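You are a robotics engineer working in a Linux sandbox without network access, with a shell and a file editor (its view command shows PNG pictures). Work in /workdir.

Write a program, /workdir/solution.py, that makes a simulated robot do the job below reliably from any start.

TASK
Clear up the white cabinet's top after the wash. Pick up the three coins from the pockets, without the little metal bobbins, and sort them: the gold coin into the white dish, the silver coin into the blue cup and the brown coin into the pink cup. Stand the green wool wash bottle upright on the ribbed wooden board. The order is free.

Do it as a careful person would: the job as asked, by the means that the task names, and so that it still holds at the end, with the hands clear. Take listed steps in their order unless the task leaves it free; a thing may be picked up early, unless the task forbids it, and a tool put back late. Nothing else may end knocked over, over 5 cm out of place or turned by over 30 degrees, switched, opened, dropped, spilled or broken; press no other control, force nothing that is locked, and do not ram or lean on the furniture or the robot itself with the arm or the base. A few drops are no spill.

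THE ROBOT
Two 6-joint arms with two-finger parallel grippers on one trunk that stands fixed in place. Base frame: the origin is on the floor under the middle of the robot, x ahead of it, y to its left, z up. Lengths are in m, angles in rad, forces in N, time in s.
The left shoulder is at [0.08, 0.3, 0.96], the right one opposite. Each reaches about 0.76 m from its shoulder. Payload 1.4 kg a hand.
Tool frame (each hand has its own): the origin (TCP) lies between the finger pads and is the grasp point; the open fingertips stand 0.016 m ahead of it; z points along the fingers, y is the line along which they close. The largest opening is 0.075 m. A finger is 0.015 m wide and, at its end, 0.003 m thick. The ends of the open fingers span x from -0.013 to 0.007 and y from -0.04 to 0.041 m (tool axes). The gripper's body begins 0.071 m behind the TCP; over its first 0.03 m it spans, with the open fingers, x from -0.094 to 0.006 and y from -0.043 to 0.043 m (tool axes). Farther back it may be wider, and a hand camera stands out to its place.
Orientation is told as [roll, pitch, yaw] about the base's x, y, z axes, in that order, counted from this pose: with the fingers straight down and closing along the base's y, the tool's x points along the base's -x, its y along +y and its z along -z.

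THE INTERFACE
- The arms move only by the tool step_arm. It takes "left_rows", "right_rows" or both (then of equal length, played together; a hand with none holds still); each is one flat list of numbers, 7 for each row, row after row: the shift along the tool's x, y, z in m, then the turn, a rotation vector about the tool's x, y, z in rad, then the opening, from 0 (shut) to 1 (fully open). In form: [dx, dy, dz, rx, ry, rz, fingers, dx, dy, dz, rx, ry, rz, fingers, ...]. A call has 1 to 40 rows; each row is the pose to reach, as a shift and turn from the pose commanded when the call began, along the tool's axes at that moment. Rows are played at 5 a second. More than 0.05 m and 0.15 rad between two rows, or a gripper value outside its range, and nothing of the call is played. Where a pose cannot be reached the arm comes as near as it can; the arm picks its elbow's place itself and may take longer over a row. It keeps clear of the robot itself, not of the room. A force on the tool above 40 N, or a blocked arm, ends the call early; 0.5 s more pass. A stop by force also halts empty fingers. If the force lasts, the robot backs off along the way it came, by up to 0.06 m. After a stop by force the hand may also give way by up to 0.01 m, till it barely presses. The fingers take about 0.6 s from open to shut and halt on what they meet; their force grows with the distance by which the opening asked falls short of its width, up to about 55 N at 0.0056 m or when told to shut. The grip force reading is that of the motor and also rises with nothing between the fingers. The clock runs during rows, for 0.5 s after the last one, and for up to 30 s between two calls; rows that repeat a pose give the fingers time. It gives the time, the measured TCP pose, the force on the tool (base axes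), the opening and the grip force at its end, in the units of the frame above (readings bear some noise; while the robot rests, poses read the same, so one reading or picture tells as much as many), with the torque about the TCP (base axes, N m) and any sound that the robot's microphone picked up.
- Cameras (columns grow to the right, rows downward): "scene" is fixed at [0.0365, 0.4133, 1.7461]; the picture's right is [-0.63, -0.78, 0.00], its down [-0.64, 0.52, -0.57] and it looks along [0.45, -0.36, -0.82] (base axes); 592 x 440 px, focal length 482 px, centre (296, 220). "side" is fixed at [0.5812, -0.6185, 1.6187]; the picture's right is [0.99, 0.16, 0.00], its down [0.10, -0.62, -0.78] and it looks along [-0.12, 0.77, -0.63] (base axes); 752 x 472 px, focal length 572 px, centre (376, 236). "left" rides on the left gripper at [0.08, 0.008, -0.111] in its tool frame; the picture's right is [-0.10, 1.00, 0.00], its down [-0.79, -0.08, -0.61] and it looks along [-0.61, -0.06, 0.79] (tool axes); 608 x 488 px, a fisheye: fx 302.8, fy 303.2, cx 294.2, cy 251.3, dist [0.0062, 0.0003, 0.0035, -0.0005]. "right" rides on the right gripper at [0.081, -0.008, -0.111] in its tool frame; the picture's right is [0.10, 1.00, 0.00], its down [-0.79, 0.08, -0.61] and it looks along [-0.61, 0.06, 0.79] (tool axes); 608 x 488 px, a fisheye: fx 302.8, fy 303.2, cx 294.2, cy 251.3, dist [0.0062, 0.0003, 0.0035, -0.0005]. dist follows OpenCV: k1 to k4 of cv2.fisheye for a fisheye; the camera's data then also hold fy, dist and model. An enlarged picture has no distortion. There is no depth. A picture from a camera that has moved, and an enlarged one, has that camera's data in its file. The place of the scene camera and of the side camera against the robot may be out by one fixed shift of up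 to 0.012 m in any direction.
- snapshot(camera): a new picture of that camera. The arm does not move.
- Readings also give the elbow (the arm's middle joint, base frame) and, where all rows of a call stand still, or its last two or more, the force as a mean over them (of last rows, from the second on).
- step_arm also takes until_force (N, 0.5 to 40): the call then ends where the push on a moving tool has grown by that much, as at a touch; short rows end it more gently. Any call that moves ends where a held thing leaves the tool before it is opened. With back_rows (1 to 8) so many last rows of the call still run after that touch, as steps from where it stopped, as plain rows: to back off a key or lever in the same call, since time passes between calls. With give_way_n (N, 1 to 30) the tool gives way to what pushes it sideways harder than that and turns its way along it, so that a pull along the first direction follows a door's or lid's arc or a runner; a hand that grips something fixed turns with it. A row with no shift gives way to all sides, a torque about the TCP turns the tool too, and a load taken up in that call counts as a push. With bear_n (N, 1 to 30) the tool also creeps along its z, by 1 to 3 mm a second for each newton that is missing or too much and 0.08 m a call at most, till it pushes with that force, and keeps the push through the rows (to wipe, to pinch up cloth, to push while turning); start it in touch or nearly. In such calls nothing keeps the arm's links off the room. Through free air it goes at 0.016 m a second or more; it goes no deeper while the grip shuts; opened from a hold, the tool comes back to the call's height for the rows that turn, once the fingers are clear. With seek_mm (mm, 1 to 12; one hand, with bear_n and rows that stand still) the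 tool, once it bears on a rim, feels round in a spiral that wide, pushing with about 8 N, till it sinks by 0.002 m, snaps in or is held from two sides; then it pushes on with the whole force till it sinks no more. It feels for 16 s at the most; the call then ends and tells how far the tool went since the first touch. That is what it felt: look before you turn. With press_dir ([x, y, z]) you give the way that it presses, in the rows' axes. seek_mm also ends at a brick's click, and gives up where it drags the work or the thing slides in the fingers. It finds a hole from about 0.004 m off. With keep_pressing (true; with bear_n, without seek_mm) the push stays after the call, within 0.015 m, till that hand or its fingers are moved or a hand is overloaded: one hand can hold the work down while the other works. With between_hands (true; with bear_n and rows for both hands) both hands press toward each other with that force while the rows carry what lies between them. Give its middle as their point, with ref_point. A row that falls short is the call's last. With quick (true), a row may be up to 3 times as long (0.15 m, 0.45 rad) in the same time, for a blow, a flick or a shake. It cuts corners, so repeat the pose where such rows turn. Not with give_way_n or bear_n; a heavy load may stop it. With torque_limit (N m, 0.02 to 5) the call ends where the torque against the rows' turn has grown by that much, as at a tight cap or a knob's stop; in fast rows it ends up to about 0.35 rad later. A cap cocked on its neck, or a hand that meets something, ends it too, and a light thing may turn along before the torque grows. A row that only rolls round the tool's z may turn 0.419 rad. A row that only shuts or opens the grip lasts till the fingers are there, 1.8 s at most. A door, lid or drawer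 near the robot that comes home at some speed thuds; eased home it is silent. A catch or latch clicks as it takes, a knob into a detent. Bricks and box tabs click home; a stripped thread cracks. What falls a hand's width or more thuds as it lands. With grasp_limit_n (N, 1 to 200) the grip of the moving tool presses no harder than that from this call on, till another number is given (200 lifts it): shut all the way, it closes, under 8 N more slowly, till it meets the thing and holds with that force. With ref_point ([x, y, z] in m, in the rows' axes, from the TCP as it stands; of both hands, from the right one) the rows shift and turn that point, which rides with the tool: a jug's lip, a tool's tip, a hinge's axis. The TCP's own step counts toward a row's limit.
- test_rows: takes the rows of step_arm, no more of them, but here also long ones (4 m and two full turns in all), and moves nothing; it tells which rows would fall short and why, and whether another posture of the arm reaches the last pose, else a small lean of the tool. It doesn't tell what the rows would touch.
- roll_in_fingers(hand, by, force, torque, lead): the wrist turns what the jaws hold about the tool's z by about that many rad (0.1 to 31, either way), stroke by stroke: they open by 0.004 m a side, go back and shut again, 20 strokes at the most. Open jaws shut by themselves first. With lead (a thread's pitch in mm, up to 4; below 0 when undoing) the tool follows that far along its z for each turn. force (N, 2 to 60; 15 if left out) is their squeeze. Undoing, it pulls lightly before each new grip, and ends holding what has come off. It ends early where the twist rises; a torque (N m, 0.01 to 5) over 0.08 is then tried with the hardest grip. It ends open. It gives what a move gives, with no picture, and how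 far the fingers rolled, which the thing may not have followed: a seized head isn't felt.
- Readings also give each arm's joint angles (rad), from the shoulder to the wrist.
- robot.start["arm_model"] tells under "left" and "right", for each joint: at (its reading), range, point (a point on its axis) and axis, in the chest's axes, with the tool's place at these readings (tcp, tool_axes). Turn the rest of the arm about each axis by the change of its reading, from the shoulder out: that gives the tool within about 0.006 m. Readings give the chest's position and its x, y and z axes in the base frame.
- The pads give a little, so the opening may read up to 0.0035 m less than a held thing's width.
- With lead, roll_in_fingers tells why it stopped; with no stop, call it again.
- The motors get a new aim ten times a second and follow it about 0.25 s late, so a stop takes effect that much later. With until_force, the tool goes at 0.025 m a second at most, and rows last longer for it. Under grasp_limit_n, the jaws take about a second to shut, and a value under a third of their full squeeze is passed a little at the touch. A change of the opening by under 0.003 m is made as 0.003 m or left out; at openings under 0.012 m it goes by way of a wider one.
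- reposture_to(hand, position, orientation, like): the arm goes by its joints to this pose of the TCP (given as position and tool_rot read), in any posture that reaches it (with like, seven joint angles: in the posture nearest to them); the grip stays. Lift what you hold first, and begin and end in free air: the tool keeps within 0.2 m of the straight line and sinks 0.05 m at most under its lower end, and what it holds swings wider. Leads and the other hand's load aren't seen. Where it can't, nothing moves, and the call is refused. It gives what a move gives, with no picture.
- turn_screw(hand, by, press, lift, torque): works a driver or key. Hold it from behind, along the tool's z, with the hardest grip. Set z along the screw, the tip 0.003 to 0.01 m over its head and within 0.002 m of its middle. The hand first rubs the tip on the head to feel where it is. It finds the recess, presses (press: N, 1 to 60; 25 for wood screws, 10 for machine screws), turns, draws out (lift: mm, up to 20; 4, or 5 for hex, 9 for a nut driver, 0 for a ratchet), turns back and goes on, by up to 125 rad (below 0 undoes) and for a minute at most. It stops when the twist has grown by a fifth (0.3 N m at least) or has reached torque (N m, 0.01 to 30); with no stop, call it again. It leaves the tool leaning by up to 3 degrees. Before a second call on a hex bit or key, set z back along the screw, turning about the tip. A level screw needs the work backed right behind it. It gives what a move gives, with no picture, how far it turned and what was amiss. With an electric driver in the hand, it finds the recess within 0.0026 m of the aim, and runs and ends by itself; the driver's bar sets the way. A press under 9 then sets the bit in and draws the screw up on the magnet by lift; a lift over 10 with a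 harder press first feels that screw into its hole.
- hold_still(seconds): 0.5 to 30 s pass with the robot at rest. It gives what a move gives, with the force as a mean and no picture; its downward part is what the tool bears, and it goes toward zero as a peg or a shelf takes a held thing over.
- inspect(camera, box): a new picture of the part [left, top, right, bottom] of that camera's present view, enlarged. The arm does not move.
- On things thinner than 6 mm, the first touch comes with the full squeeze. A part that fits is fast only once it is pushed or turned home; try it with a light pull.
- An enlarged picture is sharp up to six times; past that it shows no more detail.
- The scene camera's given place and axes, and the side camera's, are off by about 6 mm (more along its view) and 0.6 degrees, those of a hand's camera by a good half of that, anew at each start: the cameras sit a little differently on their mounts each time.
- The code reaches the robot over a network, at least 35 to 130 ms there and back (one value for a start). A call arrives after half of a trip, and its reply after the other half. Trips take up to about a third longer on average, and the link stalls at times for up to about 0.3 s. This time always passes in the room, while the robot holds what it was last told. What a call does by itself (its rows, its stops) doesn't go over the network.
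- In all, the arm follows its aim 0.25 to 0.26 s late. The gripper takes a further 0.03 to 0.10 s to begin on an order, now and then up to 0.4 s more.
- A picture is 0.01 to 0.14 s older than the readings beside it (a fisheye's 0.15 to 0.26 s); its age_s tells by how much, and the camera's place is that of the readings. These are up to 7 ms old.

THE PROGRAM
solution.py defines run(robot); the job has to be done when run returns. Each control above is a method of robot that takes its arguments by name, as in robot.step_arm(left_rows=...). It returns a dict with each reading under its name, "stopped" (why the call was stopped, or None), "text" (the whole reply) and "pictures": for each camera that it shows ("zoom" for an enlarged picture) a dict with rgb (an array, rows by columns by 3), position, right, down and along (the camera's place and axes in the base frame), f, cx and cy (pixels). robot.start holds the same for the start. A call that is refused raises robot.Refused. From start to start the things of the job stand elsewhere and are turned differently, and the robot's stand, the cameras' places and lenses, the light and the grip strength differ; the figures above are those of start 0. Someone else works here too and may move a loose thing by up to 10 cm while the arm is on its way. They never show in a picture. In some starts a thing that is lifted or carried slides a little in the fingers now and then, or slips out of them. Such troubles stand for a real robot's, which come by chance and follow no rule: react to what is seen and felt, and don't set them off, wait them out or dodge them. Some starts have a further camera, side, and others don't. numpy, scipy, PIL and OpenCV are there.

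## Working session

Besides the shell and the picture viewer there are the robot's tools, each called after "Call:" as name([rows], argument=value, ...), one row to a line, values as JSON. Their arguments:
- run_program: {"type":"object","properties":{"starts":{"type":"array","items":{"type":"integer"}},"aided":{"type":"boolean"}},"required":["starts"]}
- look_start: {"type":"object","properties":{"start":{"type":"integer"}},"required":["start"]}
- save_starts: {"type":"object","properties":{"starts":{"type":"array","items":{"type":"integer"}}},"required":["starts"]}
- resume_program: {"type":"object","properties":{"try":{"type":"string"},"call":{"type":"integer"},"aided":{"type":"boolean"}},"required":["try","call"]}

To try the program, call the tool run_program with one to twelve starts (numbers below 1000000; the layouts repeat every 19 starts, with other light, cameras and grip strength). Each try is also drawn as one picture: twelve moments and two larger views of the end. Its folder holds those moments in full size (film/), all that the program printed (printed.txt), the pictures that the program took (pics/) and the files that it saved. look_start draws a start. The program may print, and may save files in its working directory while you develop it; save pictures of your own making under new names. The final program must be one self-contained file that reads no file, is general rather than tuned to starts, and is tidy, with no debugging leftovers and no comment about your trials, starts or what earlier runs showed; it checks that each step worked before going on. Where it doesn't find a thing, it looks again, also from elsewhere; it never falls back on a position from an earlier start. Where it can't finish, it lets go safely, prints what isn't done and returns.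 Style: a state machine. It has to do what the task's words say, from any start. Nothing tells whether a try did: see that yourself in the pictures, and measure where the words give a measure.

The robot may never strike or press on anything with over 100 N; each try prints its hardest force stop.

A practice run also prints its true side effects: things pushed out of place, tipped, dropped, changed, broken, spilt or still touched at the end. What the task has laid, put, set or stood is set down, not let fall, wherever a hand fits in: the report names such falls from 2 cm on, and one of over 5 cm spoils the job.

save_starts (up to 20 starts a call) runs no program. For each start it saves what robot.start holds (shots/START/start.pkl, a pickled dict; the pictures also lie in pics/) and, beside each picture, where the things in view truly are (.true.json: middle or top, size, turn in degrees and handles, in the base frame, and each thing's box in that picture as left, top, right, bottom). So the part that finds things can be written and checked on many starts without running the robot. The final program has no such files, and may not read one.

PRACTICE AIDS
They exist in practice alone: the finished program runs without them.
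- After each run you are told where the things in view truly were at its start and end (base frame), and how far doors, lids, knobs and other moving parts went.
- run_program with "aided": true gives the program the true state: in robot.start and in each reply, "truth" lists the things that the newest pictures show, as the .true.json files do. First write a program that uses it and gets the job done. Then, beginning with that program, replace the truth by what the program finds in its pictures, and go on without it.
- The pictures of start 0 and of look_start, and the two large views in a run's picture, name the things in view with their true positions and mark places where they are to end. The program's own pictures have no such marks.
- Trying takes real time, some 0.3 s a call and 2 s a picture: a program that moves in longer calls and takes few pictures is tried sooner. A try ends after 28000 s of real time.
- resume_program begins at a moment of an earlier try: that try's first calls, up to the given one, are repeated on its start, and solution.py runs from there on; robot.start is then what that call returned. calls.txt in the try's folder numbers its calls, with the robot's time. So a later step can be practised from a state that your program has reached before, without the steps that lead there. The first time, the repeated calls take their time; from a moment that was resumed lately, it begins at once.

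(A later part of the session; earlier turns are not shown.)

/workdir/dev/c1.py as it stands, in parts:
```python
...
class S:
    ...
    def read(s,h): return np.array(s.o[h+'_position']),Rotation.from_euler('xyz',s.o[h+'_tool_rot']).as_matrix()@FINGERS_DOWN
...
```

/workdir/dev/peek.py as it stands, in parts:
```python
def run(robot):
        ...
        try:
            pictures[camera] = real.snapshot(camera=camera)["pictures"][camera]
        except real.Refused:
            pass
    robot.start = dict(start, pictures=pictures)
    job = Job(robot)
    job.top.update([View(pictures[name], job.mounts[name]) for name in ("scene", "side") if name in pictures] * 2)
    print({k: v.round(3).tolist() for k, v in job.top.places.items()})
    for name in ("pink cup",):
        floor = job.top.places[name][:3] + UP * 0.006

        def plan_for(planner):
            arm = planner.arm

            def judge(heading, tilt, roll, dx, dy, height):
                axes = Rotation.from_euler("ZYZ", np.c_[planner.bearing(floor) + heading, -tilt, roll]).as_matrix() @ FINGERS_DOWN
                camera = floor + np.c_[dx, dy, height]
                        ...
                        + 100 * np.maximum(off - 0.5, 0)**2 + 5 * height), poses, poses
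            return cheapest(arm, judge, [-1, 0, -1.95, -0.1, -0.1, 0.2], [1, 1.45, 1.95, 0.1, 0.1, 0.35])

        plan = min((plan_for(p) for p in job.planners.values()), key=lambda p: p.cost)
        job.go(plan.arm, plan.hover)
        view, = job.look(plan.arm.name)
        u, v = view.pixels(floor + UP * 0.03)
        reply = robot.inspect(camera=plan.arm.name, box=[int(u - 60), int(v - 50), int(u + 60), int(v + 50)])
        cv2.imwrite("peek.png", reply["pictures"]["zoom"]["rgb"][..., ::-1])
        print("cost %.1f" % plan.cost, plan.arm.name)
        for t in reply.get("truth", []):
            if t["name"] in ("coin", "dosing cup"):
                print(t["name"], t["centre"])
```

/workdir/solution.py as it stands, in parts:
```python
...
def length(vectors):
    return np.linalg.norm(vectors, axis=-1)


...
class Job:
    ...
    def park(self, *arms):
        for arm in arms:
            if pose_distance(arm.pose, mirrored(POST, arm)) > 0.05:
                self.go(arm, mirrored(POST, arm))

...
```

Call:
run_program(starts=[129,130,131,132,133,134,135,136,137,138,139,140])

```text
start 129: the program ran to its end; ended at 240 s after 142 calls; force stops 0; side effects: none; picture: runs/044_start129/film.png
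truly, at the start (base frame, m): coin middle [0.46, 0.047, 0.883], turned -90.0 degrees; trinket dish middle [0.646, -0.011, 0.882], turned -110.0 degrees; coin middle [0.44, 0.127, 0.883], turned -90.0 degrees; dosing cup middle [0.655, 0.188, 0.901], turned 5.0 degrees; coin middle [0.44, 0.207, 0.883], turned -90.0 degrees; dosing cup middle [0.54, 0.257, 0.901], turned -90.0 degrees; wool wash bottle middle [0.786, 0.202, 0.993], turned -57.0 degrees; stain board middle [0.474, 0.439, 0.879], turned -10.0 degrees; bobbin middle [0.44, 0.207, 0.876], turned -90.0 degrees; steel bobbin middle [0.44, 0.127, 0.876], turned -90.0 degrees; steel bobbin middle [0.46, 0.047, 0.876], turned -90.0 degrees; bleach jug middle [0.62, 0.469, 1.053], turned -90.0 degrees; butane regulator middle [0.587, 0.395, 0.609], turned to 0.0 degrees (shut 90.0, open 0.0); vinegar bottle middle [0.541, 0.149, 0.575], turned -88.0 degrees; washer cancel button middle [0.33, 0.714, 0.75], slid to -0.0 (shut 0.0, open 0.004)
truly, at the end (base frame, m): coin middle [0.644, -0.003, 0.879], turned -118.0 degrees; trinket dish middle [0.646, -0.011, 0.882], turned -110.0 degrees; coin middle [0.662, 0.191, 0.875], turned -53.0 degrees; dosing cup middle [0.655, 0.188, 0.901], turned 5.0 degrees; dosing cup middle [0.54, 0.257, 0.901], turned -90.0 degrees; wool wash bottle middle [0.476, 0.441, 1.011], turned -51.0 degrees; stain board middle [0.474, 0.439, 0.879], turned -10.0 degrees; wool wash bottle cap middle [0.479, 0.437, 1.146], turned -51.0 degrees; bobbin middle [0.44, 0.207, 0.876], turned -90.0 degrees; steel bobbin middle [0.44, 0.127, 0.876], turned -90.0 degrees; steel bobbin middle [0.46, 0.047, 0.876], turned -90.0 degrees; bleach jug cap middle [0.62, 0.47, 1.227], turned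 -90.0 degrees; bleach jug middle [0.62, 0.469, 1.053], turned -90.0 degrees
truly, parts that move: butane regulator turns from 90 (shut) to 0 (open) degrees: 0 at the start, 0 to 0 on the way, 0 at the end; washer cancel button slides from 0 (shut) to 4 (open) mm: -0 at the start, -0 to -0 on the way, -0 at the end; washer wall switch turns from -7 (shut) to 7 (open) degrees: 7 at the start, 7 to 7 on the way, 7 at the end

start 130: the program ran to its end; ended at 233 s after 142 calls; force stops 0; side effects: none; picture: runs/044_start130/film.png
truly, at the start (base frame, m): coin middle [0.41, -0.083, 0.883], turned -90.0 degrees; trinket dish middle [0.621, -0.133, 0.882], turned -58.0 degrees; coin middle [0.39, -0.003, 0.883], turned -90.0 degrees; dosing cup middle [0.463, 0.023, 0.901], turned 103.0 degrees; coin middle [0.39, 0.077, 0.883], turned -90.0 degrees; dosing cup middle [0.49, 0.127, 0.901], turned -90.0 degrees; wool wash bottle middle [0.745, 0.171, 0.993], turned -179.0 degrees; stain board middle [0.427, 0.273, 0.879], turned -4.0 degrees; bobbin middle [0.39, 0.077, 0.876], turned -90.0 degrees; steel bobbin middle [0.41, -0.083, 0.876], turned -90.0 degrees; steel bobbin middle [0.39, -0.003, 0.876], turned -90.0 degrees; bleach jug middle [0.57, 0.319, 1.053], turned -90.0 degrees; washer cancel button middle [0.28, 0.564, 0.75], slid to -0.0 (shut 0.0, open 0.004); floor cleaner bottle middle [0.402, -0.103, 0.58], turned -93.0 degrees; washer start button middle [0.28, 0.611, 0.75], slid to -0.0 (shut 0.0, open 0.004); limescale remover bottle middle [0.483, -0.197, 0.555], turned -91.0 degrees
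truly, at the end (base frame, m): coin middle [0.619, -0.139, 0.879], turned -108.0 degrees; trinket dish middle [0.621, -0.133, 0.882], turned -58.0 degrees; coin middle [0.466, 0.018, 0.875], turned -54.0 degrees; dosing cup middle [0.463, 0.023, 0.901], turned 103.0 degrees; dosing cup middle [0.489, 0.127, 0.901], turned -90.0 degrees; wool wash bottle middle [0.423, 0.266, 1.011], turned 130.0 degrees; stain board middle [0.427, 0.273, 0.879], turned -4.0 degrees; wool wash bottle cap middle [0.42, 0.269, 1.146], turned 130.0 degrees; bleach jug cap middle [0.57, 0.32, 1.227], turned -90.0 degrees; bleach jug middle [0.57, 0.319, 1.053], turned -90.0 degrees; bobbin middle [0.39, 0.077, 0.876], turned -90.0 degrees; steel bobbin middle [0.41, -0.083, 0.876], turned -90.0 degrees; steel bobbin middle [0.39, -0.005, 0.876], turned -89.0 degrees
truly, parts that move: washer cancel button slides from 0 (shut) to 4 (open) mm: -0 at the start, -0 to -0 on the way, -0 at the end; washer start button slides from 0 (shut) to 4 (open) mm: -0 at the start, -0 to -0 on the way, -0 at the end; washer wall switch turns from -7 (shut) to 7 (open) degrees: 7 at the start, 7 to 7 on the way, 7 at the end

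start 131: the program ran to its end; ended at 223 s after 142 calls; force stops 0; side effects: none; picture: runs/044_start131/film.png
truly, at the start (base frame, m): coin middle [0.416, -0.2, 0.883], turned -90.0 degrees; trinket dish middle [0.672, -0.218, 0.882], turned -37.0 degrees; coin middle [0.396, -0.12, 0.883], turned -90.0 degrees; dosing cup middle [0.633, 0.006, 0.901], turned -11.0 degrees; coin middle [0.396, -0.04, 0.883], turned -90.0 degrees; dosing cup middle [0.489, 0.058, 0.901], turned 26.0 degrees; wool wash bottle middle [0.647, 0.105, 0.993], turned 3.0 degrees; stain board middle [0.462, 0.27, 0.879], turned 164.0 degrees; steel bobbin middle [0.416, -0.2, 0.876], turned -90.0 degrees; steel bobbin middle [0.396, -0.12, 0.876], turned -90.0 degrees; bobbin middle [0.396, -0.04, 0.876], turned -90.0 degrees; washer cancel button middle [0.33, 0.614, 0.75], slid to -0.0 (shut 0.0, open 0.004); bleach jug middle [0.62, 0.369, 1.053], turned -90.0 degrees; washer start button middle [0.33, 0.662, 0.75], slid to -0.0 (shut 0.0, open 0.004); butane regulator middle [0.587, 0.295, 0.609], turned to 0.0 degrees (shut 90.0, open 0.0); limescale remover bottle middle [0.533, -0.147, 0.555], turned -91.0 degrees
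truly, at the end (base frame, m): coin middle [0.674, -0.215, 0.879], turned -92.0 degrees; trinket dish middle [0.672, -0.218, 0.882], turned -37.0 degrees; coin middle [0.626, 0.004, 0.875], turned -83.0 degrees; dosing cup middle [0.632, 0.006, 0.901], turned -11.0 degrees; dosing cup middle [0.489, 0.058, 0.901], turned 26.0 degrees; wool wash bottle middle [0.461, 0.265, 1.011], turned -2.0 degrees; stain board middle [0.462, 0.27, 0.879], turned 164.0 degrees; wool wash bottle cap middle [0.466, 0.264, 1.146], turned -2.0 degrees; steel bobbin middle [0.416, -0.2, 0.876], turned -90.0 degrees; steel bobbin middle [0.396, -0.12, 0.876], turned -90.0 degrees; bobbin middle [0.396, -0.04, 0.876], turned -90.0 degrees; bleach jug cap middle [0.62, 0.37, 1.227], turned -90.0 degrees; bleach jug middle [0.62, 0.369, 1.053], turned -90.0 degrees
truly, parts that move: washer cancel button slides from 0 (shut) to 4 (open) mm: -0 at the start, -0 to -0 on the way, -0 at the end; washer start button slides from 0 (shut) to 4 (open) mm: -0 at the start, -0 to -0 on the way, -0 at the end; butane regulator turns from 90 (shut) to 0 (open) degrees: 0 at the start, 0 to 0 on the way, 0 at the end; hot tap turns from 0 (shut) to 120 (open) degrees: 0 at the start, 0 to 0 on the way, 0 at the end; washer wall switch turns from -7 (shut) to 7 (open) degrees: 7 at the start, 7 to 7 on the way, 7 at the end

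start 132: the program ran to its end; ended at 233 s after 139 calls; force stops 0; side effects: none; picture: runs/044_start132/film.png
truly, at the start (base frame, m): coin middle [0.46, -0.089, 0.883], turned -90.0 degrees; trinket dish middle [0.562, -0.146, 0.882], turned -115.0 degrees; coin middle [0.44, -0.009, 0.883], turned -90.0 degrees; dosing cup middle [0.643, 0.04, 0.901], turned -46.0 degrees; coin middle [0.44, 0.071, 0.883], turned -90.0 degrees; dosing cup middle [0.54, 0.121, 0.901], turned -90.0 degrees; wool wash bottle middle [0.736, 0.252, 0.993], turned 95.0 degrees; stain board middle [0.446, 0.292, 0.879], turned -26.0 degrees; steel bobbin middle [0.46, -0.089, 0.876], turned -90.0 degrees; bobbin middle [0.44, 0.071, 0.876], turned -90.0 degrees; steel bobbin middle [0.44, -0.009, 0.876], turned -90.0 degrees; washer cancel button middle [0.33, 0.614, 0.75], slid to -0.0 (shut 0.0, open 0.004); bleach jug middle [0.62, 0.369, 1.053], turned -90.0 degrees; washer start button middle [0.33, 0.662, 0.75], slid to -0.0 (shut 0.0, open 0.004); butane regulator middle [0.587, 0.295, 0.609], turned to 0.0 degrees (shut 90.0, open 0.0); limescale remover bottle middle [0.533, -0.147, 0.555], turned -91.0 degrees
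truly, at the end (base frame, m): coin middle [0.551, -0.144, 0.879], turned -65.0 degrees; trinket dish middle [0.562, -0.146, 0.882], turned -115.0 degrees; coin middle [0.645, 0.046, 0.875], turned -106.0 degrees; dosing cup middle [0.643, 0.04, 0.901], turned -46.0 degrees; dosing cup middle [0.54, 0.121, 0.901], turned -90.0 degrees; wool wash bottle middle [0.43, 0.287, 1.011], turned 82.0 degrees; stain board middle [0.446, 0.292, 0.879], turned -26.0 degrees; wool wash bottle cap middle [0.431, 0.292, 1.146], turned 82.0 degrees; bobbin middle [0.439, 0.07, 0.876], turned -90.0 degrees; steel bobbin middle [0.46, -0.091, 0.876], turned -89.0 degrees; bleach jug cap middle [0.62, 0.37, 1.227], turned -90.0 degrees; steel bobbin middle [0.44, -0.009, 0.876], turned -90.0 degrees; bleach jug middle [0.62, 0.369, 1.053], turned -90.0 degrees
truly, parts that move: washer cancel button slides from 0 (shut) to 4 (open) mm: -0 at the start, -0 to -0 on the way, -0 at the end; washer start button slides from 0 (shut) to 4 (open) mm: -0 at the start, -0 to -0 on the way, -0 at the end; butane regulator turns from 90 (shut) to 0 (open) degrees: 0 at the start, 0 to 0 on the way, 0 at the end; washer wall switch turns from -7 (shut) to 7 (open) degrees: 7 at the start, 7 to 7 on the way, 7 at the end

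start 133: the program ran to its end; ended at 241 s after 142 calls; force stops 0; side effects: none; picture: runs/044_start133/film.png
truly, at the start (base frame, m): coin middle [0.46, -0.035, 0.883], turned -90.0 degrees; trinket dish middle [0.633, -0.052, 0.882], turned -148.0 degrees; coin middle [0.44, 0.045, 0.883], turned -90.0 degrees; dosing cup middle [0.668, 0.099, 0.901], turned -83.0 degrees; coin middle [0.44, 0.125, 0.883], turned -90.0 degrees; dosing cup middle [0.64, 0.184, 0.901], turned -104.0 degrees; wool wash bottle middle [0.743, 0.211, 0.993], turned 85.0 degrees; stain board middle [0.44, 0.345, 0.879], turned -117.0 degrees; bobbin middle [0.44, 0.125, 0.876], turned -90.0 degrees; steel bobbin middle [0.44, 0.045, 0.876], turned -90.0 degrees; steel bobbin middle [0.46, -0.035, 0.876], turned -90.0 degrees; washer cancel button middle [0.33, 0.614, 0.75], slid to -0.0 (shut 0.0, open 0.004); bleach jug middle [0.62, 0.369, 1.053], turned -90.0 degrees; washer start button middle [0.33, 0.662, 0.75], slid to -0.0 (shut 0.0, open 0.004); butane regulator middle [0.587, 0.295, 0.609], turned to 0.0 degrees (shut 90.0, open 0.0); limescale remover bottle middle [0.533, -0.147, 0.555], turned -91.0 degrees
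truly, at the end (base frame, m): coin middle [0.632, -0.053, 0.879], turned -103.0 degrees; trinket dish middle [0.633, -0.052, 0.882], turned -148.0 degrees; coin middle [0.667, 0.097, 0.875], turned -114.0 degrees; dosing cup middle [0.668, 0.099, 0.901], turned -83.0 degrees; dosing cup middle [0.64, 0.184, 0.901], turned -104.0 degrees; wool wash bottle middle [0.438, 0.347, 1.011], turned 101.0 degrees; stain board middle [0.44, 0.345, 0.879], turned -117.0 degrees; wool wash bottle cap middle [0.437, 0.351, 1.146], turned 101.0 degrees; bobbin middle [0.44, 0.125, 0.876], turned -90.0 degrees; steel bobbin middle [0.44, 0.045, 0.876], turned -90.0 degrees; bleach jug cap middle [0.62, 0.37, 1.227], turned -90.0 degrees; steel bobbin middle [0.46, -0.035, 0.876], turned -90.0 degrees; bleach jug middle [0.62, 0.369, 1.053], turned -90.0 degrees
truly, parts that move: washer cancel button slides from 0 (shut) to 4 (open) mm: -0 at the start, -0 to -0 on the way, -0 at the end; washer start button slides from 0 (shut) to 4 (open) mm: -0 at the start, -0 to -0 on the way, -0 at the end; butane regulator turns from 90 (shut) to 0 (open) degrees: 0 at the start, 0 to 0 on the way, 0 at the end; washer wall switch turns from -7 (shut) to 7 (open) degrees: 7 at the start, 7 to 7 on the way, 7 at the end

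start 134: the program ran to its end; ended at 234 s after 145 calls; force stops 0; side effects: none; picture: runs/044_start134/film.png
truly, at the start (base frame, m): coin middle [0.46, -0.115, 0.883], turned -90.0 degrees; trinket dish middle [0.504, -0.23, 0.882], turned 19.0 degrees; coin middle [0.44, -0.035, 0.883], turned -90.0 degrees; dosing cup middle [0.512, 0.019, 0.901], turned 74.0 degrees; coin middle [0.44, 0.045, 0.883], turned -90.0 degrees; dosing cup middle [0.454, 0.103, 0.901], turned 91.0 degrees; wool wash bottle middle [0.805, 0.112, 0.993], turned -175.0 degrees; stain board middle [0.455, 0.299, 0.879], turned -173.0 degrees; steel bobbin middle [0.46, -0.115, 0.876], turned -90.0 degrees; bobbin middle [0.44, 0.045, 0.876], turned -90.0 degrees; steel bobbin middle [0.44, -0.035, 0.876], turned -90.0 degrees; washer cancel button middle [0.33, 0.614, 0.75], slid to -0.0 (shut 0.0, open 0.004); bleach jug middle [0.62, 0.369, 1.053], turned -90.0 degrees; washer start button middle [0.33, 0.662, 0.75], slid to -0.0 (shut 0.0, open 0.004); butane regulator middle [0.587, 0.295, 0.609], turned to 0.0 degrees (shut 90.0, open 0.0); floor cleaner bottle middle [0.452, -0.053, 0.58], turned -93.0 degrees
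truly, at the end (base frame, m): coin middle [0.499, -0.227, 0.879], turned -93.0 degrees; trinket dish middle [0.504, -0.23, 0.882], turned 19.0 degrees; dosing cup middle [0.512, 0.019, 0.901], turned 74.0 degrees; coin middle [0.45, 0.104, 0.875], turned -115.0 degrees; dosing cup middle [0.454, 0.103, 0.901], turned 91.0 degrees; wool wash bottle middle [0.47, 0.296, 1.011], turned 179.0 degrees; stain board middle [0.455, 0.299, 0.879], turned -173.0 degrees; wool wash bottle cap middle [0.465, 0.296, 1.146], turned 179.0 degrees; steel bobbin middle [0.46, -0.115, 0.876], turned -90.0 degrees; bobbin middle [0.44, 0.045, 0.876], turned -90.0 degrees; steel bobbin middle [0.44, -0.035, 0.876], turned -90.0 degrees; bleach jug cap middle [0.62, 0.37, 1.227], turned -90.0 degrees; bleach jug middle [0.62, 0.369, 1.053], turned -90.0 degrees
truly, parts that move: washer cancel button slides from 0 (shut) to 4 (open) mm: -0 at the start, -0 to -0 on the way, -0 at the end; washer start button slides from 0 (shut) to 4 (open) mm: -0 at the start, -0 to -0 on the way, -0 at the end; butane regulator turns from 90 (shut) to 0 (open) degrees: 0 at the start, 0 to 0 on the way, 0 at the end; washer wall switch turns from -7 (shut) to 7 (open) degrees: 7 at the start, 7 to 7 on the way, 7 at the end

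start 135: the program ran to its end; ended at 227 s after 142 calls; force stops 0; side effects: none; picture: runs/044_start135/film.png
truly, at the start (base frame, m): coin middle [0.523, -0.1, 0.883], turned -90.0 degrees; trinket dish middle [0.626, -0.121, 0.882], turned -101.0 degrees; coin middle [0.503, -0.02, 0.883], turned -90.0 degrees; dosing cup middle [0.703, -0.003, 0.901], turned -22.0 degrees; coin middle [0.503, 0.06, 0.883], turned -90.0 degrees; dosing cup middle [0.603, 0.11, 0.901], turned -90.0 degrees; wool wash bottle middle [0.76, 0.239, 0.993], turned 140.0 degrees; stain board middle [0.588, 0.243, 0.879], turned -103.0 degrees; steel bobbin middle [0.523, -0.1, 0.876], turned -90.0 degrees; bobbin middle [0.503, 0.06, 0.876], turned -90.0 degrees; steel bobbin middle [0.503, -0.02, 0.876], turned -90.0 degrees; bleach jug middle [0.72, 0.469, 1.053], turned -90.0 degrees; butane regulator middle [0.687, 0.395, 0.609], turned to 0.0 degrees (shut 90.0, open 0.0); wool wash bottle cap middle [0.757, 0.242, 1.128], turned 140.0 degrees; washer cancel button middle [0.43, 0.714, 0.75], slid to -0.0 (shut 0.0, open 0.004); vinegar bottle middle [0.641, 0.149, 0.575], turned -88.0 degrees
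truly, at the end (base frame, m): coin middle [0.626, -0.118, 0.879], turned -75.0 degrees; trinket dish middle [0.626, -0.121, 0.882], turned -101.0 degrees; coin middle [0.707, 0.005, 0.875], turned -5.0 degrees; dosing cup middle [0.703, -0.003, 0.901], turned -21.0 degrees; dosing cup middle [0.603, 0.11, 0.901], turned -90.0 degrees; wool wash bottle middle [0.597, 0.237, 1.011], turned 138.0 degrees; stain board middle [0.588, 0.243, 0.879], turned -103.0 degrees; wool wash bottle cap middle [0.593, 0.24, 1.146], turned 138.0 degrees; bobbin middle [0.503, 0.06, 0.876], turned -90.0 degrees; steel bobbin middle [0.523, -0.099, 0.876], turned -90.0 degrees; steel bobbin middle [0.503, -0.02, 0.876], turned -90.0 degrees
truly, parts that move: butane regulator turns from 90 (shut) to 0 (open) degrees: 0 at the start, 0 to 0 on the way, 0 at the end; washer cancel button slides from 0 (shut) to 4 (open) mm: -0 at the start, -0 to -0 on the way, -0 at the end; washer wall switch turns from -7 (shut) to 7 (open) degrees: 7 at the start, 7 to 7 on the way, 7 at the end

start 136: the program ran to its end; ended at 234 s after 141 calls; force stops 0; side effects: none; picture: runs/044_start136/film.png
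truly, at the start (base frame, m): coin middle [0.46, 0.019, 0.883], turned -90.0 degrees; trinket dish middle [0.574, -0.118, 0.882], turned 112.0 degrees; coin middle [0.44, 0.099, 0.883], turned -90.0 degrees; dosing cup middle [0.544, 0.154, 0.901], turned -114.0 degrees; coin middle [0.44, 0.179, 0.883], turned -90.0 degrees; dosing cup middle [0.587, 0.273, 0.901], turned -57.0 degrees; wool wash bottle middle [0.771, 0.161, 0.993], turned -111.0 degrees; stain board middle [0.436, 0.467, 0.879], turned -35.0 degrees; bobbin middle [0.44, 0.179, 0.876], turned -90.0 degrees; steel bobbin middle [0.44, 0.099, 0.876], turned -90.0 degrees; steel bobbin middle [0.46, 0.019, 0.876], turned -90.0 degrees; bleach jug middle [0.62, 0.469, 1.053], turned -90.0 degrees; butane regulator middle [0.587, 0.395, 0.609], turned to 0.0 degrees (shut 90.0, open 0.0); vinegar bottle middle [0.541, 0.149, 0.575], turned -88.0 degrees; washer cancel button middle [0.33, 0.714, 0.75], slid to -0.0 (shut 0.0, open 0.004)
truly, at the end (base frame, m): coin middle [0.571, -0.122, 0.879], turned -75.0 degrees; trinket dish middle [0.574, -0.118, 0.882], turned 112.0 degrees; coin middle [0.544, 0.157, 0.875], turned -113.0 degrees; dosing cup middle [0.544, 0.154, 0.901], turned -114.0 degrees; dosing cup middle [0.587, 0.273, 0.901], turned -57.0 degrees; wool wash bottle middle [0.429, 0.461, 1.011], turned -103.0 degrees; stain board middle [0.436, 0.467, 0.879], turned -35.0 degrees; wool wash bottle cap middle [0.428, 0.456, 1.146], turned -103.0 degrees; bobbin middle [0.44, 0.179, 0.876], turned -90.0 degrees; steel bobbin middle [0.44, 0.099, 0.876], turned -90.0 degrees; steel bobbin middle [0.46, 0.018, 0.876], turned -90.0 degrees; bleach jug cap middle [0.62, 0.47, 1.227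], turned -90.0 degrees; bleach jug middle [0.62, 0.469, 1.053], turned -90.0 degrees
truly, parts that move: butane regulator turns from 90 (shut) to 0 (open) degrees: 0 at the start, 0 to 0 on the way, 0 at the end; washer cancel button slides from 0 (shut) to 4 (open) mm: -0 at the start, -0 to -0 on the way, -0 at the end; washer wall switch turns from -7 (shut) to 7 (open) degrees: 7 at the start, 7 to 7 on the way, 7 at the end

start 137: the program ran to its end; ended at 232 s after 141 calls; force stops 0; side effects: none; picture: runs/044_start137/film.png
truly, at the start (base frame, m): coin middle [0.581, -0.15, 0.883], turned -90.0 degrees; trinket dish middle [0.749, -0.179, 0.882], turned 151.0 degrees; coin middle [0.561, -0.07, 0.883], turned -90.0 degrees; dosing cup middle [0.727, -0.037, 0.901], turned -60.0 degrees; coin middle [0.561, 0.01, 0.883], turned -90.0 degrees; dosing cup middle [0.702, 0.056, 0.901], turned 18.0 degrees; wool wash bottle middle [0.796, 0.196, 0.993], turned 167.0 degrees; stain board middle [0.584, 0.203, 0.879], turned -118.0 degrees; steel bobbin middle [0.581, -0.15, 0.876], turned -90.0 degrees; steel bobbin middle [0.561, -0.07, 0.876], turned -90.0 degrees; bleach jug middle [0.62, 0.419, 1.053], turned -90.0 degrees; bobbin middle [0.561, 0.01, 0.876], turned -90.0 degrees; washer cancel button middle [0.33, 0.664, 0.75], slid to -0.0 (shut 0.0, open 0.004); butane regulator middle [0.587, 0.345, 0.609], turned to 0.0 degrees (shut 90.0, open 0.0); washer start button middle [0.33, 0.712, 0.75], slid to -0.0 (shut 0.0, open 0.004); cabinet left door middle [0.355, 0.35, 0.442], turned to 0.0 degrees (shut 0.0, open 105.0)
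truly, at the end (base frame, m): coin middle [0.744, -0.182, 0.879], turned -27.0 degrees; trinket dish middle [0.749, -0.179, 0.882], turned 151.0 degrees; coin middle [0.72, -0.036, 0.875], turned 79.0 degrees; dosing cup middle [0.726, -0.038, 0.901], turned -60.0 degrees; dosing cup middle [0.702, 0.056, 0.901], turned 18.0 degrees; wool wash bottle middle [0.588, 0.204, 1.011], turned 171.0 degrees; stain board middle [0.584, 0.203, 0.879], turned -118.0 degrees; wool wash bottle cap middle [0.583, 0.205, 1.146], turned 171.0 degrees; bleach jug cap middle [0.62, 0.42, 1.227], turned -90.0 degrees; bleach jug middle [0.62, 0.419, 1.053], turned -90.0 degrees; steel bobbin middle [0.581, -0.15, 0.876], turned -90.0 degrees; steel bobbin middle [0.561, -0.07, 0.876], turned -90.0 degrees
truly, parts that move: washer cancel button slides from 0 (shut) to 4 (open) mm: -0 at the start, -0 to -0 on the way, -0 at the end; butane regulator turns from 90 (shut) to 0 (open) degrees: 0 at the start, 0 to 0 on the way, 0 at the end; washer start button slides from 0 (shut) to 4 (open) mm: -0 at the start, -0 to -0 on the way, -0 at the end; cabinet left door turns from 0 (shut) to 105 (open) degrees: 0 at the start, 0 to 0 on the way, 0 at the end; washer wall switch turns from -7 (shut) to 7 (open) degrees: 7 at the start, 7 to 7 on the way, 7 at the end; hot tap turns from 0 (shut) to 120 (open) degrees: 0 at the start, 0 to 0 on the way, 0 at the end

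start 138: the program ran to its end; ended at 241 s after 142 calls; force stops 0; side effects: none; picture: runs/044_start138/film.png
truly, at the start (base frame, m): coin middle [0.51, -0.049, 0.883], turned -90.0 degrees; trinket dish middle [0.635, -0.124, 0.882], turned -86.0 degrees; coin middle [0.49, 0.031, 0.883], turned -90.0 degrees; dosing cup middle [0.722, 0.049, 0.901], turned -163.0 degrees; coin middle [0.49, 0.111, 0.883], turned -90.0 degrees; dosing cup middle [0.585, 0.076, 0.901], turned -127.0 degrees; wool wash bottle middle [0.741, 0.185, 0.993], turned 116.0 degrees; stain board middle [0.53, 0.402, 0.879], turned -179.0 degrees; bobbin middle [0.49, 0.111, 0.876], turned -90.0 degrees; steel bobbin middle [0.51, -0.049, 0.876], turned -90.0 degrees; steel bobbin middle [0.49, 0.031, 0.876], turned -90.0 degrees; bleach jug middle [0.67, 0.419, 1.053], turned -90.0 degrees; washer cancel button middle [0.38, 0.664, 0.75], slid to -0.0 (shut 0.0, open 0.004); vinegar bottle middle [0.506, 0.099, 0.575], turned -88.0 degrees; wool wash bottle cap middle [0.739, 0.19, 1.128], turned 116.0 degrees; vinegar bottle middle [0.591, 0.099, 0.575], turned -88.0 degrees
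truly, at the end (base frame, m): coin middle [0.633, -0.118, 0.879], turned -97.0 degrees; trinket dish middle [0.635, -0.124, 0.882], turned -86.0 degrees; coin middle [0.717, 0.053, 0.875], turned 107.0 degrees; dosing cup middle [0.723, 0.051, 0.901], turned -162.0 degrees; dosing cup middle [0.585, 0.076, 0.901], turned -127.0 degrees; wool wash bottle middle [0.534, 0.399, 1.011], turned 117.0 degrees; stain board middle [0.53, 0.402, 0.879], turned -179.0 degrees; wool wash bottle cap middle [0.532, 0.403, 1.146], turned 117.0 degrees; bobbin middle [0.49, 0.111, 0.876], turned -90.0 degrees; steel bobbin middle [0.49, 0.031, 0.876], turned -90.0 degrees; steel bobbin middle [0.51, -0.049, 0.876], turned -90.0 degrees; bleach jug cap middle [0.67, 0.42, 1.227], turned -90.0 degrees
truly, parts that move: washer cancel button slides from 0 (shut) to 4 (open) mm: -0 at the start, -0 to -0 on the way, -0 at the end; washer wall switch turns from -7 (shut) to 7 (open) degrees: 7 at the start, 7 to 7 on the way, 7 at the end

start 139: the program ran to its end; ended at 252 s after 144 calls; force stops 0; side effects: none; picture: runs/044_start139/film.png
truly, at the start (base frame, m): coin middle [0.536, -0.25, 0.883], turned -90.0 degrees; trinket dish middle [0.64, -0.297, 0.882], turned -78.0 degrees; coin middle [0.516, -0.17, 0.883], turned -90.0 degrees; dosing cup middle [0.587, -0.046, 0.901], turned 118.0 degrees; coin middle [0.516, -0.09, 0.883], turned -90.0 degrees; dosing cup middle [0.479, 0.001, 0.901], turned -115.0 degrees; wool wash bottle middle [0.818, -0.157, 0.993], turned 43.0 degrees; stain board middle [0.662, 0.092, 0.879], turned 100.0 degrees; steel bobbin middle [0.516, -0.17, 0.876], turned -90.0 degrees; steel bobbin middle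 [0.536, -0.25, 0.876], turned -90.0 degrees; bobbin middle [0.516, -0.09, 0.876], turned -90.0 degrees; bleach jug middle [0.57, 0.319, 1.053], turned -90.0 degrees; washer cancel button middle [0.28, 0.564, 0.75], slid to -0.0 (shut 0.0, open 0.004); washer start button middle [0.28, 0.611, 0.75], slid to -0.0 (shut 0.0, open 0.004); limescale remover bottle middle [0.398, -0.196, 0.555], turned -94.0 degrees; floor cleaner bottle middle [0.402, -0.103, 0.58], turned -93.0 degrees
truly, at the end (base frame, m): coin middle [0.636, -0.296, 0.879], turned -81.0 degrees; trinket dish middle [0.64, -0.297, 0.882], turned -78.0 degrees; coin middle [0.583, -0.043, 0.875], turned -82.0 degrees; dosing cup middle [0.587, -0.046, 0.901], turned 118.0 degrees; coin middle [0.477, -0.001, 0.875], turned 18.0 degrees; dosing cup middle [0.479, 0.001, 0.901], turned -115.0 degrees; wool wash bottle middle [0.651, 0.091, 1.011], turned 46.0 degrees; stain board middle [0.662, 0.092, 0.879], turned 100.0 degrees; bleach jug cap middle [0.57, 0.32, 1.227], turned -90.0 degrees; bleach jug middle [0.57, 0.319, 1.053], turned -90.0 degrees; steel bobbin middle [0.516, -0.17, 0.876], turned -90.0 degrees; steel bobbin middle [0.536, -0.25, 0.876], turned -90.0 degrees; bobbin middle [0.515, -0.089, 0.876], turned -91.0 degrees; wool wash bottle cap middle [0.655, 0.094, 1.146], turned 46.0 degrees
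truly, parts that move: washer cancel button slides from 0 (shut) to 4 (open) mm: -0 at the start, -0 to -0 on the way, -0 at the end; washer start button slides from 0 (shut) to 4 (open) mm: -0 at the start, -0 to -0 on the way, -0 at the end; hot tap turns from 0 (shut) to 120 (open) degrees: 0 at the start, 0 to 0 on the way, 0 at the end; washer wall switch turns from -7 (shut) to 7 (open) degrees: 7 at the start, 7 to 7 on the way, 7 at the end; gas cock turns from 90 (shut) to 0 (open) degrees: -0 at the start, -0 to -0 on the way, -0 at the end

start 140: the program ran to its end; ended at 242 s after 141 calls; force stops 0; side effects: none; picture: runs/044_start140/film.png
truly, at the start (base frame, m): coin middle [0.46, -0.166, 0.883], turned -90.0 degrees; trinket dish middle [0.616, -0.253, 0.882], turned -7.0 degrees; coin middle [0.44, -0.086, 0.883], turned -90.0 degrees; dosing cup middle [0.595, -0.099, 0.901], turned 173.0 degrees; coin middle [0.44, -0.006, 0.883], turned -90.0 degrees; dosing cup middle [0.51, 0.031, 0.901], turned 175.0 degrees; wool wash bottle middle [0.77, 0.004, 0.993], turned -72.0 degrees; stain board middle [0.441, 0.183, 0.879], turned 112.0 degrees; steel bobbin middle [0.46, -0.166, 0.876], turned -90.0 degrees; steel bobbin middle [0.44, -0.086, 0.876], turned -90.0 degrees; bobbin middle [0.44, -0.006, 0.876], turned -90.0 degrees; washer cancel button middle [0.33, 0.614, 0.75], slid to -0.0 (shut 0.0, open 0.004); bleach jug middle [0.62, 0.369, 1.053], turned -90.0 degrees; washer start button middle [0.33, 0.662, 0.75], slid to -0.0 (shut 0.0, open 0.004); butane regulator middle [0.587, 0.295, 0.609], turned to 0.0 degrees (shut 90.0, open 0.0); limescale remover bottle middle [0.533, -0.147, 0.555],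 turned -91.0 degrees
truly, at the end (base frame, m): coin middle [0.619, -0.251, 0.879], turned -98.0 degrees; trinket dish middle [0.616, -0.253, 0.882], turned -7.0 degrees; coin middle [0.592, -0.104, 0.875], turned -88.0 degrees; dosing cup middle [0.595, -0.099, 0.901], turned 173.0 degrees; dosing cup middle [0.51, 0.031, 0.901], turned 175.0 degrees; wool wash bottle middle [0.442, 0.183, 1.011], turned -52.0 degrees; stain board middle [0.441, 0.183, 0.879], turned 112.0 degrees; wool wash bottle cap middle [0.444, 0.179, 1.146], turned -52.0 degrees; steel bobbin middle [0.46, -0.166, 0.876], turned -90.0 degrees; steel bobbin middle [0.44, -0.086, 0.876], turned -90.0 degrees; bleach jug cap middle [0.62, 0.37, 1.227], turned -90.0 degrees; bobbin middle [0.44, -0.006, 0.876], turned -90.0 degrees; bleach jug middle [0.62, 0.369, 1.053], turned -90.0 degrees
truly, parts that move: washer cancel button slides from 0 (shut) to 4 (open) mm: -0 at the start, -0 to -0 on the way, -0 at the end; washer start button slides from 0 (shut) to 4 (open) mm: -0 at the start, -0 to -0 on the way, -0 at the end; butane regulator turns from 90 (shut) to 0 (open) degrees: 0 at the start, 0 to 0 on the way, 0 at the end; hot tap turns from 0 (shut) to 120 (open) degrees: 0 at the start, 0 to 0 on the way, 0 at the end; washer wall switch turns from -7 (shut) to 7 (open) degrees: 7 at the start, 7 to 7 on the way, 7 at the end
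```

```bash
cd /workdir && cat runs/044_*/printed.txt | head; for r in 129 130 131 132 133 134 135 136 137 138 140; do echo $r $(tail -1 runs/044_start$r/calls.txt); done
sed -i 's/for name in ("pink cup",):/for name in ("pink cup", "blue cup"):/; s/cv2.imwrite("peek.png"/cv2.imwrite("peek_" + name[:4] + ".png"/; /print({k: v.round/d' dev/peek.py
python3 - <<'EOF'
s=open('/workdir/dev/peek.py').read()
s=s[:s.index('        print("cost')]+'''        print(name, [t["centre"] for t in reply.get("truth", []) if t["name"] == "coin" and length(np.array(t["centre"][:2]) - floor[:2]) < 0.04])
        job.park(plan.arm)
'''
open('/workdir/dev/peek.py','w').write(s)
EOF
cat solution_v1.py dev/peek.py > solution.py; python3 -m py_compile solution.py
```

```text
129 142 240.1 s snapshot
130 142 233.0 s snapshot
131 142 222.6 s snapshot
132 139 233.3 s snapshot
133 142 240.7 s snapshot
134 145 234.4 s snapshot
135 142 226.5 s snapshot
136 141 234.1 s snapshot
137 141 231.6 s snapshot
138 142 240.5 s snapshot
140 141 242.0 s snapshot
```

Call:
resume_program(try="044_start131", call=142, aided=true)

```text
start 131: the program ran to its end; ended at 265 s after 15 calls; force stops 0; side effects: none; picture: runs/045_start131/film.png
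truly, at the start (base frame, m): coin middle [0.416, -0.2, 0.883], turned -90.0 degrees; trinket dish middle [0.672, -0.218, 0.882], turned -37.0 degrees; coin middle [0.396, -0.12, 0.883], turned -90.0 degrees; dosing cup middle [0.633, 0.006, 0.901], turned -11.0 degrees; coin middle [0.396, -0.04, 0.883], turned -90.0 degrees; dosing cup middle [0.489, 0.058, 0.901], turned 26.0 degrees; wool wash bottle middle [0.647, 0.105, 0.993], turned 3.0 degrees; stain board middle [0.462, 0.27, 0.879], turned 164.0 degrees; steel bobbin middle [0.416, -0.2, 0.876], turned -90.0 degrees; steel bobbin middle [0.396, -0.12, 0.876], turned -90.0 degrees; bobbin middle [0.396, -0.04, 0.876], turned -90.0 degrees; washer cancel button middle [0.33, 0.614, 0.75], slid to -0.0 (shut 0.0, open 0.004); bleach jug middle [0.62, 0.369, 1.053], turned -90.0 degrees; washer start button middle [0.33, 0.662, 0.75], slid to -0.0 (shut 0.0, open 0.004); butane regulator middle [0.587, 0.295, 0.609], turned to 0.0 degrees (shut 90.0, open 0.0); limescale remover bottle middle [0.533, -0.147, 0.555], turned -91.0 degrees
truly, at the end (base frame, m): coin middle [0.674, -0.215, 0.879], turned -92.0 degrees; trinket dish middle [0.672, -0.218, 0.882], turned -37.0 degrees; coin middle [0.626, 0.004, 0.875], turned -83.0 degrees; dosing cup middle [0.632, 0.006, 0.901], turned -11.0 degrees; coin middle [0.484, 0.058, 0.875], turned -86.0 degrees; dosing cup middle [0.489, 0.058, 0.901], turned 26.0 degrees; wool wash bottle middle [0.461, 0.265, 1.011], turned -2.0 degrees; stain board middle [0.462, 0.27, 0.879], turned 164.0 degrees; wool wash bottle cap middle [0.466, 0.264, 1.146], turned -2.0 degrees; steel bobbin middle [0.416, -0.2, 0.876], turned -90.0 degrees; steel bobbin middle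 [0.396, -0.12, 0.876], turned -90.0 degrees; bobbin middle [0.396, -0.04, 0.876], turned -90.0 degrees; bleach jug cap middle [0.62, 0.37, 1.227], turned -90.0 degrees; bleach jug middle [0.62, 0.369, 1.053], turned -90.0 degrees
truly, parts that move: washer cancel button slides from 0 (shut) to 4 (open) mm: -0 at the start, -0 to -0 on the way, -0 at the end; washer start button slides from 0 (shut) to 4 (open) mm: -0 at the start, -0 to -0 on the way, -0 at the end; butane regulator turns from 90 (shut) to 0 (open) degrees: 0 at the start, 0 to 0 on the way, 0 at the end; hot tap turns from 0 (shut) to 120 (open) degrees: 0 at the start, 0 to 0 on the way, 0 at the end; washer wall switch turns from -7 (shut) to 7 (open) degrees: 7 at the start, 7 to 7 on the way, 7 at the end
pink cup [[0.484, 0.058, 0.875]]
blue cup [[0.626, 0.004, 0.875]]
```

Call:
resume_program(try="044_start132", call=139, aided=true)

```text
start 132: the program ran to its end; ended at 277 s after 15 calls; force stops 0; side effects: none; picture: runs/046_start132/film.png
truly, at the start (base frame, m): coin middle [0.46, -0.089, 0.883], turned -90.0 degrees; trinket dish middle [0.562, -0.146, 0.882], turned -115.0 degrees; coin middle [0.44, -0.009, 0.883], turned -90.0 degrees; dosing cup middle [0.643, 0.04, 0.901], turned -46.0 degrees; coin middle [0.44, 0.071, 0.883], turned -90.0 degrees; dosing cup middle [0.54, 0.121, 0.901], turned -90.0 degrees; wool wash bottle middle [0.736, 0.252, 0.993], turned 95.0 degrees; stain board middle [0.446, 0.292, 0.879], turned -26.0 degrees; steel bobbin middle [0.46, -0.089, 0.876], turned -90.0 degrees; bobbin middle [0.44, 0.071, 0.876], turned -90.0 degrees; steel bobbin middle [0.44, -0.009, 0.876], turned -90.0 degrees; washer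 cancel button middle [0.33, 0.614, 0.75], slid to -0.0 (shut 0.0, open 0.004); bleach jug middle [0.62, 0.369, 1.053], turned -90.0 degrees; washer start button middle [0.33, 0.662, 0.75], slid to -0.0 (shut 0.0, open 0.004); butane regulator middle [0.587, 0.295, 0.609], turned to 0.0 degrees (shut 90.0, open 0.0); limescale remover bottle middle [0.533, -0.147, 0.555], turned -91.0 degrees
truly, at the end (base frame, m): coin middle [0.551, -0.144, 0.879], turned -65.0 degrees; trinket dish middle [0.562, -0.146, 0.882], turned -115.0 degrees; coin middle [0.645, 0.046, 0.875], turned -106.0 degrees; dosing cup middle [0.643, 0.04, 0.901], turned -46.0 degrees; coin middle [0.534, 0.12, 0.875], turned -49.0 degrees; dosing cup middle [0.54, 0.121, 0.901], turned -90.0 degrees; wool wash bottle middle [0.43, 0.287, 1.011], turned 82.0 degrees; stain board middle [0.446, 0.292, 0.879], turned -26.0 degrees; wool wash bottle cap middle [0.431, 0.292, 1.146], turned 82.0 degrees; bobbin middle [0.439, 0.07, 0.876], turned -90.0 degrees; steel bobbin middle [0.46, -0.091, 0.876], turned -89.0 degrees; bleach jug cap middle [0.62, 0.37, 1.227], turned -90.0 degrees; steel bobbin middle [0.44, -0.009, 0.876], turned -90.0 degrees; bleach jug middle [0.62, 0.369, 1.053], turned -90.0 degrees
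truly, parts that move: washer cancel button slides from 0 (shut) to 4 (open) mm: -0 at the start, -0 to -0 on the way, -0 at the end; washer start button slides from 0 (shut) to 4 (open) mm: -0 at the start, -0 to -0 on the way, -0 at the end; butane regulator turns from 90 (shut) to 0 (open) degrees: 0 at the start, 0 to 0 on the way, 0 at the end; washer wall switch turns from -7 (shut) to 7 (open) degrees: 7 at the start, 7 to 7 on the way, 7 at the end
pink cup [[0.534, 0.12, 0.875]]
blue cup [[0.645, 0.046, 0.875]]
```

Call:
resume_program(try="044_start133", call=142, aided=true)

```text
start 133: the program ran to its end; ended at 281 s after 14 calls; force stops 0; side effects: none; picture: runs/047_start133/film.png
truly, at the start (base frame, m): coin middle [0.46, -0.035, 0.883], turned -90.0 degrees; trinket dish middle [0.633, -0.052, 0.882], turned -148.0 degrees; coin middle [0.44, 0.045, 0.883], turned -90.0 degrees; dosing cup middle [0.668, 0.099, 0.901], turned -83.0 degrees; coin middle [0.44, 0.125, 0.883], turned -90.0 degrees; dosing cup middle [0.64, 0.184, 0.901], turned -104.0 degrees; wool wash bottle middle [0.743, 0.211, 0.993], turned 85.0 degrees; stain board middle [0.44, 0.345, 0.879], turned -117.0 degrees; bobbin middle [0.44, 0.125, 0.876], turned -90.0 degrees; steel bobbin middle [0.44, 0.045, 0.876], turned -90.0 degrees; steel bobbin middle [0.46, -0.035, 0.876], turned -90.0 degrees; washer cancel button middle [0.33, 0.614, 0.75], slid to -0.0 (shut 0.0, open 0.004); bleach jug middle [0.62, 0.369, 1.053], turned -90.0 degrees; washer start button middle [0.33, 0.662, 0.75], slid to -0.0 (shut 0.0, open 0.004); butane regulator middle [0.587, 0.295, 0.609], turned to 0.0 degrees (shut 90.0, open 0.0); limescale remover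 bottle middle [0.533, -0.147, 0.555], turned -91.0 degrees
truly, at the end (base frame, m): coin middle [0.632, -0.053, 0.879], turned -103.0 degrees; trinket dish middle [0.633, -0.052, 0.882], turned -148.0 degrees; coin middle [0.667, 0.097, 0.875], turned -114.0 degrees; dosing cup middle [0.668, 0.099, 0.901], turned -83.0 degrees; coin middle [0.646, 0.184, 0.875], turned -58.0 degrees; dosing cup middle [0.64, 0.184, 0.901], turned -104.0 degrees; wool wash bottle middle [0.438, 0.347, 1.011], turned 101.0 degrees; stain board middle [0.44, 0.345, 0.879], turned -117.0 degrees; wool wash bottle cap middle [0.437, 0.351, 1.146], turned 101.0 degrees; bobbin middle [0.44, 0.125, 0.876], turned -90.0 degrees; steel bobbin middle [0.44, 0.045, 0.876], turned -90.0 degrees; bleach jug cap middle [0.62, 0.37, 1.227], turned -90.0 degrees; steel bobbin middle [0.46, -0.035, 0.876], turned -90.0 degrees; bleach jug middle [0.62, 0.369, 1.053], turned -90.0 degrees
truly, parts that move: washer cancel button slides from 0 (shut) to 4 (open) mm: -0 at the start, -0 to -0 on the way, -0 at the end; washer start button slides from 0 (shut) to 4 (open) mm: -0 at the start, -0 to -0 on the way, -0 at the end; butane regulator turns from 90 (shut) to 0 (open) degrees: 0 at the start, 0 to 0 on the way, 0 at the end; washer wall switch turns from -7 (shut) to 7 (open) degrees: 7 at the start, 7 to 7 on the way, 7 at the end
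pink cup [[0.646, 0.184, 0.875]]
blue cup [[0.667, 0.097, 0.875]]
```

Call:
resume_program(try="044_start134", call=145, aided=true)

```text
start 134: the program ran to its end; ended at 273 s after 13 calls; force stops 0; side effects: none; picture: runs/048_start134/film.png
truly, at the start (base frame, m): coin middle [0.46, -0.115, 0.883], turned -90.0 degrees; trinket dish middle [0.504, -0.23, 0.882], turned 19.0 degrees; coin middle [0.44, -0.035, 0.883], turned -90.0 degrees; dosing cup middle [0.512, 0.019, 0.901], turned 74.0 degrees; coin middle [0.44, 0.045, 0.883], turned -90.0 degrees; dosing cup middle [0.454, 0.103, 0.901], turned 91.0 degrees; wool wash bottle middle [0.805, 0.112, 0.993], turned -175.0 degrees; stain board middle [0.455, 0.299, 0.879], turned -173.0 degrees; steel bobbin middle [0.46, -0.115, 0.876], turned -90.0 degrees; bobbin middle [0.44, 0.045, 0.876], turned -90.0 degrees; steel bobbin middle [0.44, -0.035, 0.876], turned -90.0 degrees; washer cancel button middle [0.33, 0.614, 0.75], slid to -0.0 (shut 0.0, open 0.004); bleach jug middle [0.62, 0.369, 1.053], turned -90.0 degrees; washer start button middle [0.33, 0.662, 0.75], slid to -0.0 (shut 0.0, open 0.004); butane regulator middle [0.587, 0.295, 0.609], turned to 0.0 degrees (shut 90.0, open 0.0); floor cleaner bottle middle [0.452, -0.053, 0.58], turned -93.0 degrees
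truly, at the end (base frame, m): coin middle [0.499, -0.227, 0.879], turned -93.0 degrees; trinket dish middle [0.504, -0.23, 0.882], turned 19.0 degrees; coin middle [0.503, 0.018, 0.875], turned -107.0 degrees; dosing cup middle [0.512, 0.019, 0.901], turned 74.0 degrees; coin middle [0.45, 0.104, 0.875], turned -115.0 degrees; dosing cup middle [0.454, 0.103, 0.901], turned 91.0 degrees; wool wash bottle middle [0.47, 0.296, 1.011], turned 179.0 degrees; stain board middle [0.455, 0.299, 0.879], turned -173.0 degrees; wool wash bottle cap middle [0.465, 0.296, 1.146], turned 179.0 degrees; steel bobbin middle [0.46, -0.115, 0.876], turned -90.0 degrees; bobbin middle [0.44, 0.045, 0.876], turned -90.0 degrees; steel bobbin middle [0.44, -0.035, 0.876], turned -90.0 degrees; bleach jug cap middle [0.62, 0.37, 1.227], turned -90.0 degrees; bleach jug middle [0.62, 0.369, 1.053], turned -90.0 degrees
truly, parts that move: washer cancel button slides from 0 (shut) to 4 (open) mm: -0 at the start, -0 to -0 on the way, -0 at the end; washer start button slides from 0 (shut) to 4 (open) mm: -0 at the start, -0 to -0 on the way, -0 at the end; butane regulator turns from 90 (shut) to 0 (open) degrees: 0 at the start, 0 to 0 on the way, 0 at the end; washer wall switch turns from -7 (shut) to 7 (open) degrees: 7 at the start, 7 to 7 on the way, 7 at the end
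pink cup [[0.45, 0.104, 0.875]]
blue cup [[0.503, 0.018, 0.875]]
```

Call:
resume_program(try="044_start135", call=142, aided=true)

```text
start 135: the program ran to its end; ended at 268 s after 15 calls; force stops 0; side effects: none; picture: runs/049_start135/film.png
truly, at the start (base frame, m): coin middle [0.523, -0.1, 0.883], turned -90.0 degrees; trinket dish middle [0.626, -0.121, 0.882], turned -101.0 degrees; coin middle [0.503, -0.02, 0.883], turned -90.0 degrees; dosing cup middle [0.703, -0.003, 0.901], turned -22.0 degrees; coin middle [0.503, 0.06, 0.883], turned -90.0 degrees; dosing cup middle [0.603, 0.11, 0.901], turned -90.0 degrees; wool wash bottle middle [0.76, 0.239, 0.993], turned 140.0 degrees; stain board middle [0.588, 0.243, 0.879], turned -103.0 degrees; steel bobbin middle [0.523, -0.1, 0.876], turned -90.0 degrees; bobbin middle [0.503, 0.06, 0.876], turned -90.0 degrees; steel bobbin middle [0.503, -0.02, 0.876], turned -90.0 degrees; bleach jug middle [0.72, 0.469, 1.053], turned -90.0 degrees; butane regulator middle [0.687, 0.395, 0.609], turned to 0.0 degrees (shut 90.0, open 0.0); wool wash bottle cap middle [0.757, 0.242, 1.128], turned 140.0 degrees; washer cancel button middle [0.43, 0.714, 0.75], slid to -0.0 (shut 0.0, open 0.004); vinegar bottle middle [0.641, 0.149, 0.575], turned -88.0 degrees
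truly, at the end (base frame, m): coin middle [0.626, -0.118, 0.879], turned -75.0 degrees; trinket dish middle [0.626, -0.121, 0.882], turned -101.0 degrees; coin middle [0.707, 0.005, 0.875], turned -5.0 degrees; dosing cup middle [0.703, -0.003, 0.901], turned -21.0 degrees; coin middle [0.602, 0.11, 0.875], turned -53.0 degrees; dosing cup middle [0.603, 0.11, 0.901], turned -90.0 degrees; wool wash bottle middle [0.597, 0.237, 1.011], turned 138.0 degrees; stain board middle [0.588, 0.243, 0.879], turned -103.0 degrees; wool wash bottle cap middle [0.593, 0.24, 1.146], turned 138.0 degrees; bobbin middle [0.503, 0.06, 0.876], turned -90.0 degrees; steel bobbin middle [0.523, -0.099, 0.876], turned -90.0 degrees; steel bobbin middle [0.503, -0.02, 0.876], turned -90.0 degrees
truly, parts that move: butane regulator turns from 90 (shut) to 0 (open) degrees: 0 at the start, 0 to 0 on the way, 0 at the end; washer cancel button slides from 0 (shut) to 4 (open) mm: -0 at the start, -0 to -0 on the way, -0 at the end; washer wall switch turns from -7 (shut) to 7 (open) degrees: 7 at the start, 7 to 7 on the way, 7 at the end
pink cup [[0.602, 0.11, 0.875]]
blue cup [[0.707, 0.005, 0.875]]
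```

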